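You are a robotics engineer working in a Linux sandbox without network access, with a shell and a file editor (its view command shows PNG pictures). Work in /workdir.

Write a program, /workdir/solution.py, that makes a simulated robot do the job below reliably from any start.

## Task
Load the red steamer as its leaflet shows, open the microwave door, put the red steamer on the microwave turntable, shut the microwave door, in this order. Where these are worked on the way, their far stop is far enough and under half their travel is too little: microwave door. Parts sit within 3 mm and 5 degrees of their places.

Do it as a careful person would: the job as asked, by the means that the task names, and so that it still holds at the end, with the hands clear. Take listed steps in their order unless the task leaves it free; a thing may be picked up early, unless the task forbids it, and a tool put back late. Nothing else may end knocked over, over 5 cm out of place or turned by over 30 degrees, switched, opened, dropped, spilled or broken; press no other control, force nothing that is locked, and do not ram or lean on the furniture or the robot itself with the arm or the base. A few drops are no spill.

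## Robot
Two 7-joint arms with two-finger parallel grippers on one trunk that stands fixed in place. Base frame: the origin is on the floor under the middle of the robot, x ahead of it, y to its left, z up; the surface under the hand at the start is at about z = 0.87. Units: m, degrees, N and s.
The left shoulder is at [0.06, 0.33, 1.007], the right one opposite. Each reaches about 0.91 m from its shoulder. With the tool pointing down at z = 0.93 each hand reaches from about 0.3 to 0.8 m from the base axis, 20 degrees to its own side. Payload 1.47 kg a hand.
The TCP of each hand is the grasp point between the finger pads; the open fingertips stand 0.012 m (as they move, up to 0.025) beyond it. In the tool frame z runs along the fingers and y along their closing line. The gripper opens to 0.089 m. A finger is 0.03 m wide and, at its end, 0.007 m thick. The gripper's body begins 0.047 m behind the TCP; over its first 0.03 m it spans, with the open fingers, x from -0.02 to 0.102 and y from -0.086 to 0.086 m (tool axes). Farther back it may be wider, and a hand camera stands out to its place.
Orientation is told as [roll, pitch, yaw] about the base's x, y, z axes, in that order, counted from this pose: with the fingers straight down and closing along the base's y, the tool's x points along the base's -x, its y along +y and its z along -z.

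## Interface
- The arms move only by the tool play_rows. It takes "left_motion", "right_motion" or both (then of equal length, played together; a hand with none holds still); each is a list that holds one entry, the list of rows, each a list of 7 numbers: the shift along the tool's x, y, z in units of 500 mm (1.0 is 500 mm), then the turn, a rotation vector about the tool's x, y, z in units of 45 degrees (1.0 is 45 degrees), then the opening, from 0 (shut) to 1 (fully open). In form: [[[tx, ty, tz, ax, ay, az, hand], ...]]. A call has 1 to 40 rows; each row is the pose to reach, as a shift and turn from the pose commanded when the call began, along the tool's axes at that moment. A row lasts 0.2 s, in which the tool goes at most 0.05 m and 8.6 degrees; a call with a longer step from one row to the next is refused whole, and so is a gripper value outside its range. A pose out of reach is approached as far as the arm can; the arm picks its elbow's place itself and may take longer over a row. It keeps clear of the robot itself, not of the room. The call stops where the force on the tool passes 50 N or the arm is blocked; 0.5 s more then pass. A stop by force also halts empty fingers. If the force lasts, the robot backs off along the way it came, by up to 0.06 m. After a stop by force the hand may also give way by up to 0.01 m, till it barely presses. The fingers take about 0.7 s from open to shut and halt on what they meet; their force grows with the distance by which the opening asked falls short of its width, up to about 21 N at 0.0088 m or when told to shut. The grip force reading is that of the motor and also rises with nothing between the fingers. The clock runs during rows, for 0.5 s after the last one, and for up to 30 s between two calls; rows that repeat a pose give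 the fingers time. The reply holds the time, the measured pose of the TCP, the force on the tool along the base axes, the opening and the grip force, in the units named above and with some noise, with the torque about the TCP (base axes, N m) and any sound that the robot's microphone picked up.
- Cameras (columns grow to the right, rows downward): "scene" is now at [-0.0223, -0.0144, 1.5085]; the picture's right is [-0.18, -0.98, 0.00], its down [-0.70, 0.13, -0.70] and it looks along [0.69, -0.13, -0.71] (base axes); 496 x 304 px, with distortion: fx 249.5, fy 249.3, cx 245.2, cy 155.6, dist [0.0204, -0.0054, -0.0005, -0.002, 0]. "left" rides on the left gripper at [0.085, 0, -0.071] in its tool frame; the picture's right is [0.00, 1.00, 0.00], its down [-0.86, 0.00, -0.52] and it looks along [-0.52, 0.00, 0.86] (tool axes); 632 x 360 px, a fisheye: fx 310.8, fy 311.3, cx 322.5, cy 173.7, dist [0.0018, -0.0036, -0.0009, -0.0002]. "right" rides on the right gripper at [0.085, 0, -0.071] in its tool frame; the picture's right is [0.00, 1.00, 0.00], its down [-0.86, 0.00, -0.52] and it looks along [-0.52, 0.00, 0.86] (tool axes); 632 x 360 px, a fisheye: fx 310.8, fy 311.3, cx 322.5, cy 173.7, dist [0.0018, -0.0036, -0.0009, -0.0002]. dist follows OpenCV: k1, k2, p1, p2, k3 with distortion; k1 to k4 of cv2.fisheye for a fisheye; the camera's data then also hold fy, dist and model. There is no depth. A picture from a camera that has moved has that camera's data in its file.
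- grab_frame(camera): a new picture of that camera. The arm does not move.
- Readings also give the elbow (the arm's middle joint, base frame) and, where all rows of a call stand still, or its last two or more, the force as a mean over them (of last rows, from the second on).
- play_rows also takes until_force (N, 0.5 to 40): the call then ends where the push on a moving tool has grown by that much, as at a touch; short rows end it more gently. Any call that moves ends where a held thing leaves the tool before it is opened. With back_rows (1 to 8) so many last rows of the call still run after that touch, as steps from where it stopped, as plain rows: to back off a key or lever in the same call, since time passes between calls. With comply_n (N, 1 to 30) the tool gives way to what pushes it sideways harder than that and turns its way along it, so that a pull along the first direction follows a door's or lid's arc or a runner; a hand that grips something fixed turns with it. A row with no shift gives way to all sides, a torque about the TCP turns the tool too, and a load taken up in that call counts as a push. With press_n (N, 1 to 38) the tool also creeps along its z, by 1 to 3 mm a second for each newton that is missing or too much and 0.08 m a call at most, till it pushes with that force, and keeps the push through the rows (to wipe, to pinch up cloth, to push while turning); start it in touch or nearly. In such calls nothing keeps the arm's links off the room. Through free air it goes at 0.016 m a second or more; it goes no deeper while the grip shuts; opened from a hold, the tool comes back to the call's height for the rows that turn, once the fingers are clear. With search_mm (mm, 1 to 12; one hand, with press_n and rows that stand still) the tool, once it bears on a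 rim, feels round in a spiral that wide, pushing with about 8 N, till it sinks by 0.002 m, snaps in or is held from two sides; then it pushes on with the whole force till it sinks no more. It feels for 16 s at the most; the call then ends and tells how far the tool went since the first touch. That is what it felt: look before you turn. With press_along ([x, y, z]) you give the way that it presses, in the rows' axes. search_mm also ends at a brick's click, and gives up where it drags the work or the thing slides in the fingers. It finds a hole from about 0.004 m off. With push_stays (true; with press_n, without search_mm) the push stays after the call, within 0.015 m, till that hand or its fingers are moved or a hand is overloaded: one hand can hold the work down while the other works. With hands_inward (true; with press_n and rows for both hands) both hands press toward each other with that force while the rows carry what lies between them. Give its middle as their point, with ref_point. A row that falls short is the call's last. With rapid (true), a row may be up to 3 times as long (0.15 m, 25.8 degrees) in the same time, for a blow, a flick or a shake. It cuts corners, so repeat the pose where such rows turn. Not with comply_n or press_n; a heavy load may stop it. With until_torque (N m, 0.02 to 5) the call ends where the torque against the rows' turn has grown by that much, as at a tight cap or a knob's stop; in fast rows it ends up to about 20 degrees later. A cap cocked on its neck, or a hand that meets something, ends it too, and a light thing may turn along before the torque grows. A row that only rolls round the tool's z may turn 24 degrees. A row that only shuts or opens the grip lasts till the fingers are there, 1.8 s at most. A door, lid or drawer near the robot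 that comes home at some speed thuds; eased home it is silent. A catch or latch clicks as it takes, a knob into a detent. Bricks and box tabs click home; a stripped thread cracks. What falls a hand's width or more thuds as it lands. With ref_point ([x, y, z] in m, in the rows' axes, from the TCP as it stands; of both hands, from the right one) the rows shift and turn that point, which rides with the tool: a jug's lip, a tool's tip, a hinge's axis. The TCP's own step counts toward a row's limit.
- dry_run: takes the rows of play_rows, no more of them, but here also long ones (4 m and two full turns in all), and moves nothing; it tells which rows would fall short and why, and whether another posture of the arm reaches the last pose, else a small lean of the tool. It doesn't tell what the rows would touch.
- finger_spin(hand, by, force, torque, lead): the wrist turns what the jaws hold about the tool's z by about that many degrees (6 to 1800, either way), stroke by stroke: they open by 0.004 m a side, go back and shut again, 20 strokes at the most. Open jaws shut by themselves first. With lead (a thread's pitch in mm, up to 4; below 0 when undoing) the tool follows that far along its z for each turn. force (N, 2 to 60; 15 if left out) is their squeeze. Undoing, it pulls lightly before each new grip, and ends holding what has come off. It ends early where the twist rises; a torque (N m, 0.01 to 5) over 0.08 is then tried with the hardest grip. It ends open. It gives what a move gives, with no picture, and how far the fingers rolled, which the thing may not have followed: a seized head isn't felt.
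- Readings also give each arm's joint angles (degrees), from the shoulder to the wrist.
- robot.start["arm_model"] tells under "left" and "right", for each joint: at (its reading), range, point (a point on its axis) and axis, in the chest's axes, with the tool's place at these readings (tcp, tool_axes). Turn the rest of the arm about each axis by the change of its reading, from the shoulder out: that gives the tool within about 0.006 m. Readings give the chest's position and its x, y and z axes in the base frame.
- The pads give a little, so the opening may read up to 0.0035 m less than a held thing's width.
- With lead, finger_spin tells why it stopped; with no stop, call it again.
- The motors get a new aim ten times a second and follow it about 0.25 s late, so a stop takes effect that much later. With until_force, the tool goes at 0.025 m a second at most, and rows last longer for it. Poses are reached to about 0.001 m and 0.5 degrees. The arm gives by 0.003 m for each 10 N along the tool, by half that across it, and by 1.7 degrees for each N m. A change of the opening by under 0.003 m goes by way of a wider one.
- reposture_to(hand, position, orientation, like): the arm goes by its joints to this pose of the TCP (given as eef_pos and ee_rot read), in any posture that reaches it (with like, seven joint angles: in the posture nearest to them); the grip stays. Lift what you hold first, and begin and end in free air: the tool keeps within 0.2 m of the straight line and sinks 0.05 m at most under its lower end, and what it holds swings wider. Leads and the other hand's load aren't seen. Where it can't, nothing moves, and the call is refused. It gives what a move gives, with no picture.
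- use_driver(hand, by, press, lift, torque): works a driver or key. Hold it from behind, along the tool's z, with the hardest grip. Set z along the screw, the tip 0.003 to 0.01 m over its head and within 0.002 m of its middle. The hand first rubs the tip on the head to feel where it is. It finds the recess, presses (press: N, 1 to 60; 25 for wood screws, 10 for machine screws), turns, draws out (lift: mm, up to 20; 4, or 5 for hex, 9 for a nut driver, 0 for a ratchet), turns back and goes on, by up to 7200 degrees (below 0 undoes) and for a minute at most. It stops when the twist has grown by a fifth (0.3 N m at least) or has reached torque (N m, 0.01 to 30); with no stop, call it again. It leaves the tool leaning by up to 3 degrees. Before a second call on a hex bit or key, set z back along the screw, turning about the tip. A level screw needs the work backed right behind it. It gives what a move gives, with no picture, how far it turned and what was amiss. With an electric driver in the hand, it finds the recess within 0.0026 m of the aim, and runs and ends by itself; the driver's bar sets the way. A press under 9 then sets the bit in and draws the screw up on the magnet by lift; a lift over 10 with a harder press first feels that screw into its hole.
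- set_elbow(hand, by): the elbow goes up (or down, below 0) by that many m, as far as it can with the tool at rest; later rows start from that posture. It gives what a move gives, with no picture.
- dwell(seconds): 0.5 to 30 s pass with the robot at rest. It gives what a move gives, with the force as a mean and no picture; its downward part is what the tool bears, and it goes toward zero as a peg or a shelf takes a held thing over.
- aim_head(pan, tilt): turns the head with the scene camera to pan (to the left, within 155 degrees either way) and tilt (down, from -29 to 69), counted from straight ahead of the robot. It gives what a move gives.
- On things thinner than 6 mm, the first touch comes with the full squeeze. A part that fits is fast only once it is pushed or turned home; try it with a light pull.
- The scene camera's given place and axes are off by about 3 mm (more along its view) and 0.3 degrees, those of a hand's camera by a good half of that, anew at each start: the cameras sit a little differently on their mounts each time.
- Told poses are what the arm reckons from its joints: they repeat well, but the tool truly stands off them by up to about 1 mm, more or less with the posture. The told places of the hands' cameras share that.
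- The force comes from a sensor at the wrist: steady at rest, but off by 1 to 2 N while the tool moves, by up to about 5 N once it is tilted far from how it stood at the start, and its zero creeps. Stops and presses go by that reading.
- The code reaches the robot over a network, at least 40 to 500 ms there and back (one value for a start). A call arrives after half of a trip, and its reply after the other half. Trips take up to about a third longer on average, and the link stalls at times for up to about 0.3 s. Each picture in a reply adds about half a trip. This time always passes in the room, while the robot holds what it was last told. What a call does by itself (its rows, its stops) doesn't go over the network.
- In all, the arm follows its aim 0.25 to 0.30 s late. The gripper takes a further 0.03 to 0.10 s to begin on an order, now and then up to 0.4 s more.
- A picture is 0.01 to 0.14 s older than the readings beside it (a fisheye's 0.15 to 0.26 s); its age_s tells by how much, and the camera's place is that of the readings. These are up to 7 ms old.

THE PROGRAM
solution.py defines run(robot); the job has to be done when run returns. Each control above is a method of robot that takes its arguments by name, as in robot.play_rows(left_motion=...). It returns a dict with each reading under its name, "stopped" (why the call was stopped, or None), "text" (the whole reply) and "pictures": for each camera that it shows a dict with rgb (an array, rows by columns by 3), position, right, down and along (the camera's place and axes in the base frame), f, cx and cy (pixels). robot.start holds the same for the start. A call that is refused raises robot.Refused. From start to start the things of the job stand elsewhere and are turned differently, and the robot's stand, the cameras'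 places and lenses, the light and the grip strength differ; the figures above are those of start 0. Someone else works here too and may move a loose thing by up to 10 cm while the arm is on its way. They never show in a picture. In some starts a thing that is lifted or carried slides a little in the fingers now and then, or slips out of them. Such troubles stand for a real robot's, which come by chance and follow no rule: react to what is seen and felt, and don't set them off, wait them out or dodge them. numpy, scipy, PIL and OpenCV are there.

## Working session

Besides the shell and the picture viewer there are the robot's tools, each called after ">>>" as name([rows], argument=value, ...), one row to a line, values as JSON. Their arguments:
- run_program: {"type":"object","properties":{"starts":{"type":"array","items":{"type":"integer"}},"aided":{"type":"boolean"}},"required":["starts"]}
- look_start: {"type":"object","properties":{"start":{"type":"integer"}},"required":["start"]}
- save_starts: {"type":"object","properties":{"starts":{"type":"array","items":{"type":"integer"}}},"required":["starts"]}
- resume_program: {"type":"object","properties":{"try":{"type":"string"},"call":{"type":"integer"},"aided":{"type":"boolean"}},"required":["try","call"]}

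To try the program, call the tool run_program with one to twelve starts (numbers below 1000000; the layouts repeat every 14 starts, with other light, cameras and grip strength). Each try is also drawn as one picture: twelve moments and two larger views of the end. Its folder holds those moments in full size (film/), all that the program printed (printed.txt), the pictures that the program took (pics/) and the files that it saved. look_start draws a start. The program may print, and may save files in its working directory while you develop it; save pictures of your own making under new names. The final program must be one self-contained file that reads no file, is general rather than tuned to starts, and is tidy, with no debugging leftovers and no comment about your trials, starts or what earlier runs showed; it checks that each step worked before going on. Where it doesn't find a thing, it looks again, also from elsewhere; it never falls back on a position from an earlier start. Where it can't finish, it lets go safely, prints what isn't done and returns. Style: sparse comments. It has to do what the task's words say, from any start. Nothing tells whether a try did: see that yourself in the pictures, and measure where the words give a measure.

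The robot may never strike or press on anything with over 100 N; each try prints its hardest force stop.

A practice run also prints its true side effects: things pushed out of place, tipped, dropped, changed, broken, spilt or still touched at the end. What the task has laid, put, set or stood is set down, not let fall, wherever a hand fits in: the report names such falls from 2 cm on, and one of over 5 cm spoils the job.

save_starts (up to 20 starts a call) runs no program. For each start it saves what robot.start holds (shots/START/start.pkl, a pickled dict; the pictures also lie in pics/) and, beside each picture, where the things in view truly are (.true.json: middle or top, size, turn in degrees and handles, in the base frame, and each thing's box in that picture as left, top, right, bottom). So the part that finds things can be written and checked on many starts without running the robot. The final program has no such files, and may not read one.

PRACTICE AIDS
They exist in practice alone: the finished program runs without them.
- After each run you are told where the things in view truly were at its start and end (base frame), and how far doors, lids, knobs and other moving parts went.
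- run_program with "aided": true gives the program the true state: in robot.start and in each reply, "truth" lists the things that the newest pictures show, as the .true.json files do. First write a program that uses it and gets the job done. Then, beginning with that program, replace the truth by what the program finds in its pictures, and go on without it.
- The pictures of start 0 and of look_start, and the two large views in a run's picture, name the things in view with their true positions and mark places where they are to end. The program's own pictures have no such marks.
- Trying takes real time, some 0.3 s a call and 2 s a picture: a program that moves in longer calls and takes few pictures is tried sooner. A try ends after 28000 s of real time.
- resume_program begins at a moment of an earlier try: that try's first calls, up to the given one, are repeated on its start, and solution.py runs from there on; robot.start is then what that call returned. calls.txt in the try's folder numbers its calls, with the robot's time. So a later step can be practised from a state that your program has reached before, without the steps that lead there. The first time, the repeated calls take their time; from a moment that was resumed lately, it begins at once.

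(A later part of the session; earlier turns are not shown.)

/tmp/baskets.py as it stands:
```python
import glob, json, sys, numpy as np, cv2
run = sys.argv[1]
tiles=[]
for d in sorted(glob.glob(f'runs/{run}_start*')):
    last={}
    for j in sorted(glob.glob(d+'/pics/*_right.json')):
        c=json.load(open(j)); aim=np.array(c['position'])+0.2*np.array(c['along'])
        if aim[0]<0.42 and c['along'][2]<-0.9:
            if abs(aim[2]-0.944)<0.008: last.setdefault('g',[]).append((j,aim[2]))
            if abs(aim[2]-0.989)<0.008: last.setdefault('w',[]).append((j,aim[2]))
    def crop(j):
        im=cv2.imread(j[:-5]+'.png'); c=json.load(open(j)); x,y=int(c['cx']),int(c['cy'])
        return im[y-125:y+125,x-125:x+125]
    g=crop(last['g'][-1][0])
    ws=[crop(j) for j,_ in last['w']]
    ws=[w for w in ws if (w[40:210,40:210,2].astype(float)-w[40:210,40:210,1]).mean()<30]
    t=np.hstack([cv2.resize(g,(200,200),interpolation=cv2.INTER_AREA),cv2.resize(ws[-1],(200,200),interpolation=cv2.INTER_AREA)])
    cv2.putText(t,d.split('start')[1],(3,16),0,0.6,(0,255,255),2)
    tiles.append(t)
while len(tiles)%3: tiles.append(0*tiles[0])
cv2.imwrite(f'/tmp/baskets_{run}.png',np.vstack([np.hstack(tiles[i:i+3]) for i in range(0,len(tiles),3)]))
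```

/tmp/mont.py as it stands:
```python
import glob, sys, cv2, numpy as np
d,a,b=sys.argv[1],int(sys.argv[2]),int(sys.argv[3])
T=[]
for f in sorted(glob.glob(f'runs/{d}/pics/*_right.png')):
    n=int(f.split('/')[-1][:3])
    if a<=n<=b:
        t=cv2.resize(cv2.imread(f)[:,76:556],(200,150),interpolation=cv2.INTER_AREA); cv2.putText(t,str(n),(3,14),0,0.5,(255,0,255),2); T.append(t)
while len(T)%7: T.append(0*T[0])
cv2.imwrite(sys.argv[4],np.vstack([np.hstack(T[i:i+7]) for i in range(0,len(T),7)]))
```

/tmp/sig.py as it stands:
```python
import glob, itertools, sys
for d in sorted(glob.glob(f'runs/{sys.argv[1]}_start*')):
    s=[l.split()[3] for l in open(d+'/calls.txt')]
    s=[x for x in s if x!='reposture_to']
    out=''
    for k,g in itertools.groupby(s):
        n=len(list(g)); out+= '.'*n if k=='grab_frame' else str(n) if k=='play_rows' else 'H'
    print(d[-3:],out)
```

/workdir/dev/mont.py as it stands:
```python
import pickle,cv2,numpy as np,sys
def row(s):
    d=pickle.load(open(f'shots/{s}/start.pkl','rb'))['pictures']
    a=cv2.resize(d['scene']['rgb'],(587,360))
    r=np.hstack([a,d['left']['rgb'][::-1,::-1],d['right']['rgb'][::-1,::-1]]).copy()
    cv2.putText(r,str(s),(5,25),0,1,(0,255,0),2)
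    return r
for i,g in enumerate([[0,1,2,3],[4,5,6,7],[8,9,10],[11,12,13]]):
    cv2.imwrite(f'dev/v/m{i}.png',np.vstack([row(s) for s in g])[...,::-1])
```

```bash
cd /workdir && export OMP_NUM_THREADS=1 && cp /tmp/sig.py /tmp/mont.py /tmp/baskets.py /tmp/loss.py /tmp/dh.py /tmp/meas.py dev/; python3 /tmp/sig.py 049; ls runs/049_start222/pics | grep right.png | tr '\n' ' ' | sed 's/_right.png//g' | cut -c170-; python3 /tmp/mont.py 049_start222 335 480 /tmp/m1.png
```

```text
211 ...................4.19..4.6.13...4.6.10..4.6.10..4.6.10..4.6.10..4.6.1.13...4.7.10..3.7.10..4.7.10..3.7.10..3.5.10...4.6.10.5H.6..15..19.9.14.
212 ...................3.16..4.6.10...4.6.10..4.6.9..4.6.9.4.5.10..4.6.10..4.6.1.10...4.6.10..4.7.10..4.7.10..4.7.9..4.6.11...4.6.9.H.6..15..19.9.14.
213 ....................4.16..4.6.10...4.6.10..4.6.10..4.6.10..4.6.10..3.6.1.10...3.7.10..3.7.10..4.6.10..4.7.10..4.6.9...4.6.10.H.6..15..19.8.14.
214 .....................4.19..4.6.13...4.6.10..4.6.10..4.6.10..4.6.10..4.5.1.13...4.7.10..4.6.9..4.7.10..4.8.10..3.6.10...4.6.9.H.6..15..19.9.14.
215 ...................4.19..4.6.13...4.6.10..4.6.10..4.6.9..4.6.10..4.6.1.13...4.7.10..4.7.10..4.7.10..4.7.10..4.6.11...4.6.10.H.6..15..19.9.14.
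216 .....................3.19..4.6.13...4.6.10..4.6.10..3.5.10..4.6.10..4.6.13...3.6.10..4.9.10..4.8.10..3.7.10..........4.7.10...3.6.10...4.6.10.H.6..15..19.9.14.
217 1...................4.19..4.6.13...4.6.10..4.6.29.4.5.10..4.6.10..4.5.9..4.5.1.13...4.7.10..4.7.10..4.7.10..4.7.10..........4.7.10...4.5.10...3.6.10.H.6..15..19.9.14.
218 ....................4.15..3.6.10...4.6.10..4.6.9..4.6.10..4.6.9..4.6.1.10...3.7.10..4.7.10..4.7.10..4.7.9..4.5.10...4.5.10.H.6..15..19.8.14.
219 1....................4.19..4.6.13...4.6.10..4.8...3.1..4.6.10..4.6.9..4.6.9..4.5.13...4.7.10..4.7.10..4.7.9..4.6.10..4.6.1.10...4.6.10.H.6..15..19.9.14.
220 .....................4.19..4.6.13...3.6.15.4.5.10..4.6.10..4.6.10..4.6.9..4.6.1.13...4.7.9..4.7.9..4.7.9..4.7.9..4.5.10...4.6.10.H.5..15..19.9.14.
221 ....................4.16..4.5.10...4.6.9..4.6.9..4.6.10..4.6.10..4.6.10...3.7.10..4.7.9..4.6.10..4.7.10..4.5.10...4.6.10.H.6..15..19.9.14.
222 ...................4.19..4.15.3.6.13...4.5.10..4.6.9..4.6.9..3.5.10..4.6.13...4.7.10..4.7.10..4.7.10..4.8.10.............
53 260 273 277 283 292 308 310 312 319 328 341 343 349 358 370 372 380 388 401 403 409 419 431 434 436 438 440 442 444 447 449 452 457 461 463 
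```

View /tmp/m1.png

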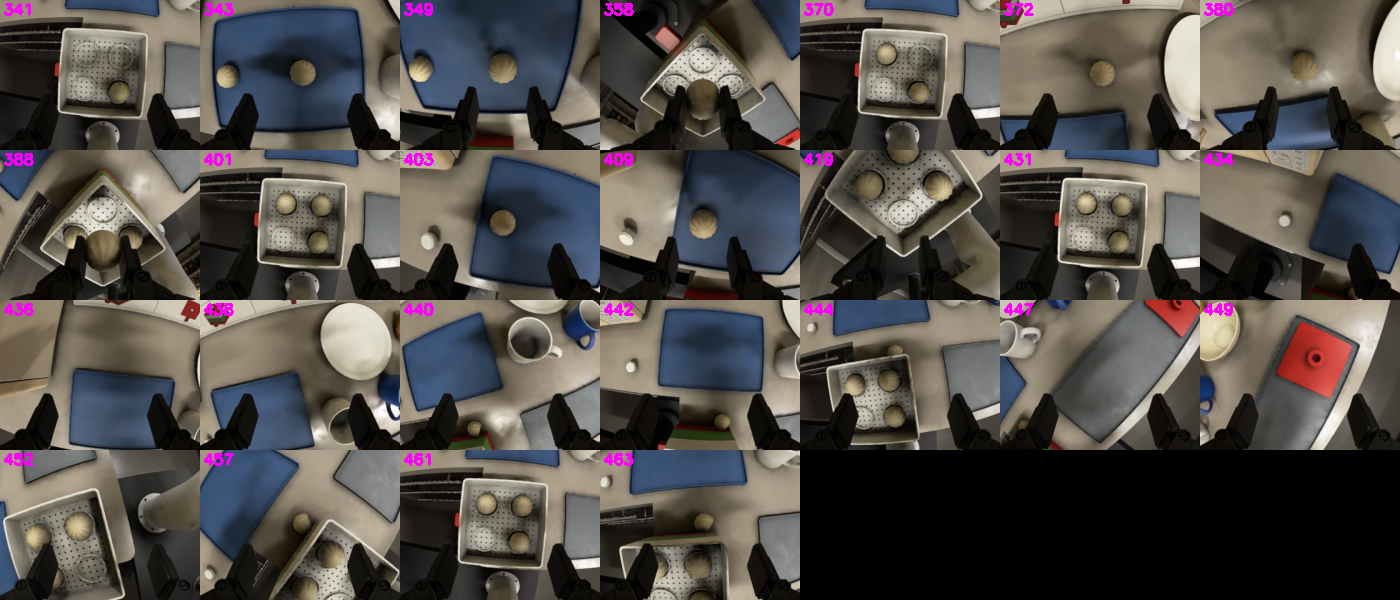

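```bash
cd /workdir && export OMP_NUM_THREADS=1; python3 /tmp/mont.py 049_start216 288 450 /tmp/m1.png; python3 /tmp/mont.py 049_start217 335 495 /tmp/m2.png
```

```text
(no output)
```

View /tmp/m1.png

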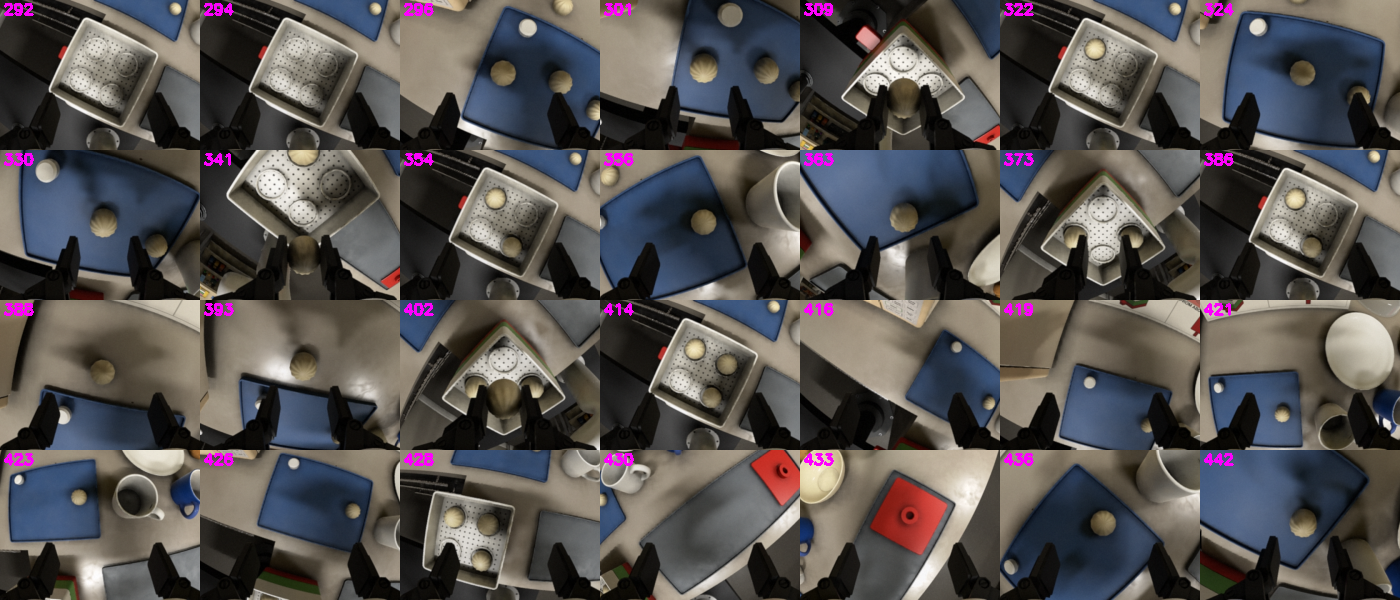

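View /tmp/m2.png

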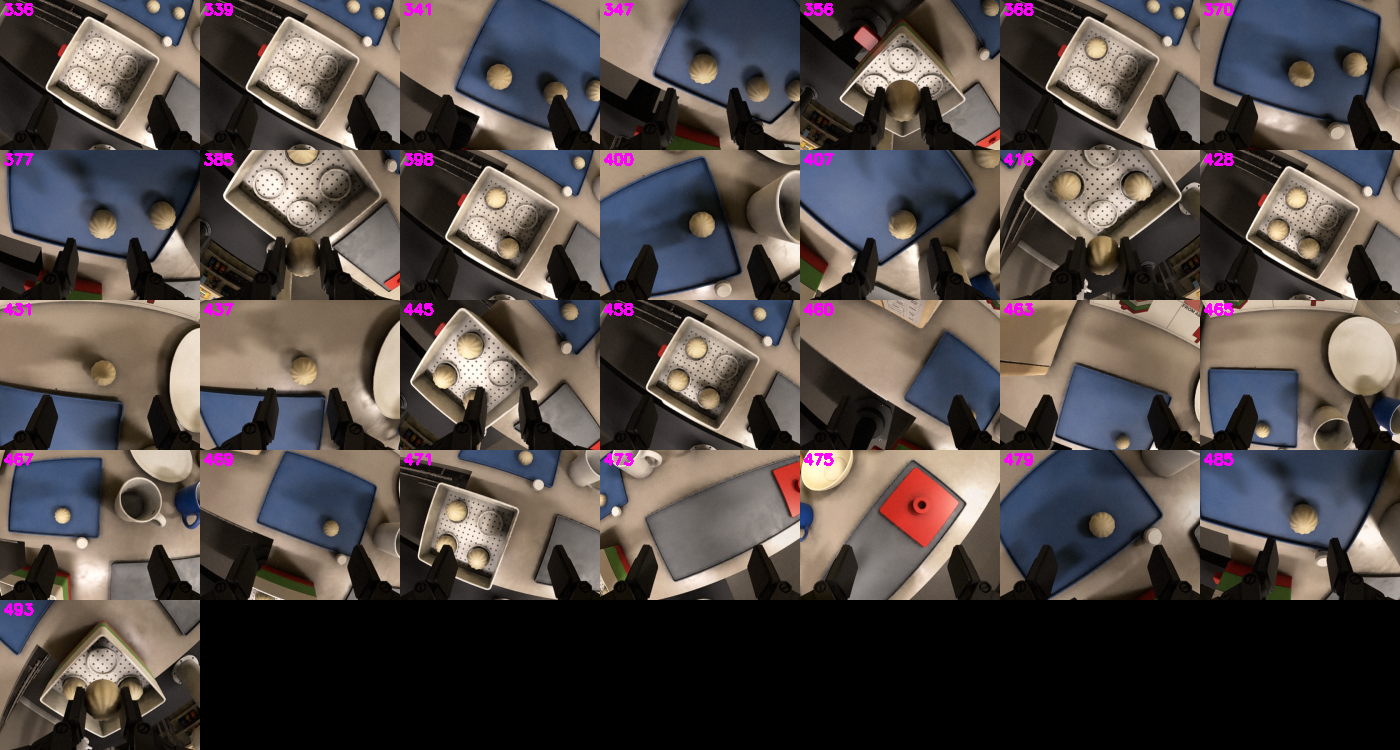

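```bash
cd /workdir && export OMP_NUM_THREADS=1; ls -d runs/02[2-4]*; for d in runs/022_* runs/023_start1 runs/024_*; do [ -f $d/solution.py ] && echo "== $d" && awk '/^def run\(robot\)/{n++} n==2' $d/solution.py | sed '/^import pickle/,$d' | head -24 | cut -c1-200; done 2>/dev/null | head -70; python3 - <<'EOF'
import glob
for name,ks in (('049_start222',(403,409,419,431)),('049_start217',(431,437,445,458))):
    calls=[l.split() for l in open(f'runs/{name}/calls.txt')]
    grabs=[c for c in calls if c[3]=='grab_frame']
    pics=sorted(int(f.split('/')[-1][:3]) for f in glob.glob(f'runs/{name}/pics/*.png') if not f.split('/')[-1].startswith('000'))
    m=dict(zip(pics,grabs)); print(name,[m[k][0] for k in ks])
    print('; '.join(f'{c[0]} {c[1]} {c[3][:4]}' for c in calls[int(m[ks[1]][0])-1:int(m[ks[2]][0])]))
EOF
```

```text
runs/022_start1
runs/022_start12
runs/022_start9
runs/023_start1
runs/023_start12
runs/023_start14
runs/023_start3
runs/024_start1
runs/024_start12
runs/024_start3
== runs/022_start1
def run(robot):
    import pickle
    j=Job(robot); j.find_microwave(); j.park(j.left); A=j.right
    j.look(j.point(-0.02,-0.28,COUNTER),0.4); T=robot.grab_frame(camera='right')['truth']
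    D=[t for t in T if t['name']=='dumpling']; K={'dumpling':DUMPLING,'corn piece':CORN,'white vent plug':PLUG}
    j.loose=[Thing(K[t['name']],(at(t['centre'],t['foot_top_z'][0]),np.eye(3))) for t in T if t['name'] in K]
    def g(*w):
        t=g.t; r=robot.play_rows(right_motion=[[[0]*6+[x/1000/SPAN] for x in w]]); g.t=r['time_s']; A.read(r)
        return (round(r['right_width']*1000,1),r['right_gripper_force'],round(g.t-t,1),bool(r['stopped']))
    g.t=0; log={}
    S={'A':[[30.5]],'B':[[37],[30.5]],'C':[[46,42.9,39.8,36.7,33.6,30.5]],'D':[[38.5],[34.5],[30.5]]}
    for name,t in zip(S,[t for t in j.loose if t.kind is DUMPLING]):
        gr=j.choose(t,[t.pose])[0]; A.travel(backed(gr,.06),gr); A.opening=.049; A.settle(*backed(gr,.06)); A.settle(*gr,step=.01)
        L=log[name]=[]
        for k in range(30): L.append([g(*w) for w in S[name]]); g(49)
        A.move(*backed(gr,.06))
    pickle.dump(log,open('g.pkl','wb'))
== runs/022_start12
def run(robot):
    import pickle
    j=Job(robot); j.find_microwave(); j.park(j.left); A=j.right
    j.look(j.point(-0.02,-0.28,COUNTER),0.4); T=robot.grab_frame(camera='right')['truth']
    D=[t for t in T if t['name']=='dumpling']; K={'dumpling':DUMPLING,'corn piece':CORN,'white vent plug':PLUG}
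    j.loose=[Thing(K[t['name']],(at(t['centre'],t['foot_top_z'][0]),np.eye(3))) for t in T if t['name'] in K]
    def g(*w):
        t=g.t; r=robot.play_rows(right_motion=[[[0]*6+[x/1000/SPAN] for x in w]]); g.t=r['time_s']; A.read(r)
        return (round(r['right_width']*1000,1),r['right_gripper_force'],round(g.t-t,1),bool(r['stopped']))
    g.t=0; log={}
    S={'A':[[30.5]],'B':[[37],[30.5]],'C':[[46,42.9,39.8,36.7,33.6,30.5]],'D':[[38.5],[34.5],[30.5]]}
    for name,t in zip(S,[t for t in j.loose if t.kind is DUMPLING]):
        gr=j.choose(t,[t.pose])[0]; A.travel(backed(gr,.06),gr); A.opening=.049; A.settle(*backed(gr,.06)); A.settle(*gr,step=.01)
        L=log[name]=[]
        for k in range(30): L.append([g(*w) for w in S[name]]); g(49)
        A.move(*backed(gr,.06))
    pickle.dump(log,open('g.pkl','wb'))
== runs/022_start9
def run(robot):
    import pickle
    j=Job(robot); j.find_microwave(); j.park(j.left); A=j.right
    j.look(j.point(-0.02,-0.28,COUNTER),0.4); T=robot.grab_frame(camera='right')['truth']
    D=[t for t in T if t['name']=='dumpling']; K={'dumpling':DUMPLING,'corn piece':CORN,'white vent plug':PLUG}
    j.loose=[Thing(K[t['name']],(at(t['centre'],t['foot_top_z'][0]),np.eye(3))) for t in T if t['name'] in K]
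    def g(*w):
        t=g.t; r=robot.play_rows(right_motion=[[[0]*6+[x/1000/SPAN] for x in w]]); g.t=r['time_s']; A.read(r)
        return (round(r['right_width']*1000,1),r['right_gripper_force'],round(g.t-t,1),bool(r['stopped']))
    g.t=0; log={}
    S={'A':[[30.5]],'B':[[37],[30.5]],'C':[[46,42.9,39.8,36.7,33.6,30.5]],'D':[[38.5],[34.5],[30.5]]}
    for name,t in zip(S,[t for t in j.loose if t.kind is DUMPLING]):
        gr=j.choose(t,[t.pose])[0]; A.travel(backed(gr,.06),gr); A.opening=.049; A.settle(*backed(gr,.06)); A.settle(*gr,step=.01)
        L=log[name]=[]
        for k in range(30): L.append([g(*w) for w in S[name]]); g(49)
        A.move(*backed(gr,.06))
    pickle.dump(log,open('g.pkl','wb'))
== runs/023_start1
def run(robot):
    import pickle
    j=Job(robot); j.find_microwave(); j.park(j.left); A=j.right
    j.look(j.point(-0.02,-0.28,COUNTER),0.4); T=robot.grab_frame(camera='right')['truth']
    D=[t for t in T if t['name']=='dumpling']; K={'dumpling':DUMPLING,'corn piece':CORN,'white vent plug':PLUG}
    j.loose=[Thing(K[t['name']],(at(t['centre'],t['foot_top_z'][0]),np.eye(3))) for t in T if t['name'] in K]
    def g(*w):
        t=g.t; r=robot.play_rows(right_motion=[[[0]*6+[x/1000/SPAN] for x in w]]); g.t=r['time_s']; A.read(r)
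        return (round(r['right_width']*1000,1),r['right_gripper_force'],round(g.t-t,1),bool(r['stopped']))
    g.t=0; log={}
    S={'A':[[29.5]],'B':[[28.5]],'C':[[27.5]],'D':[[26]]}
    for name,t in zip(S,[t for t in j.loose if t.kind is DUMPLING]):
        gr=j.choose(t,[t.pose])[0]; A.travel(backed(gr,.06),gr); A.opening=.049; A.settle(*backed(gr,.06)); A.settle(*gr,step=.01)
        L=log[name]=[]
        for k in range(30): L.append([g(*w) for w in S[name]]); g(49)
049_start222 ['359', '365', '374', '386']
365 577.5 grab; 366 581.1 play; 367 582.1 play; 368 583.0 play; 369 584.2 play; 370 585.2 play; 371 587.1 play; 372 590.6 play; 373 594.4 play; 374 594.5 grab
049_start217 ['381', '387', '395', '407']
387 777.6 grab; 388 782.0 play; 389 783.4 play; 390 785.0 play; 391 786.3 play; 392 789.5 play; 393 794.0 play; 394 798.0 play; 395 798.4 grab
```

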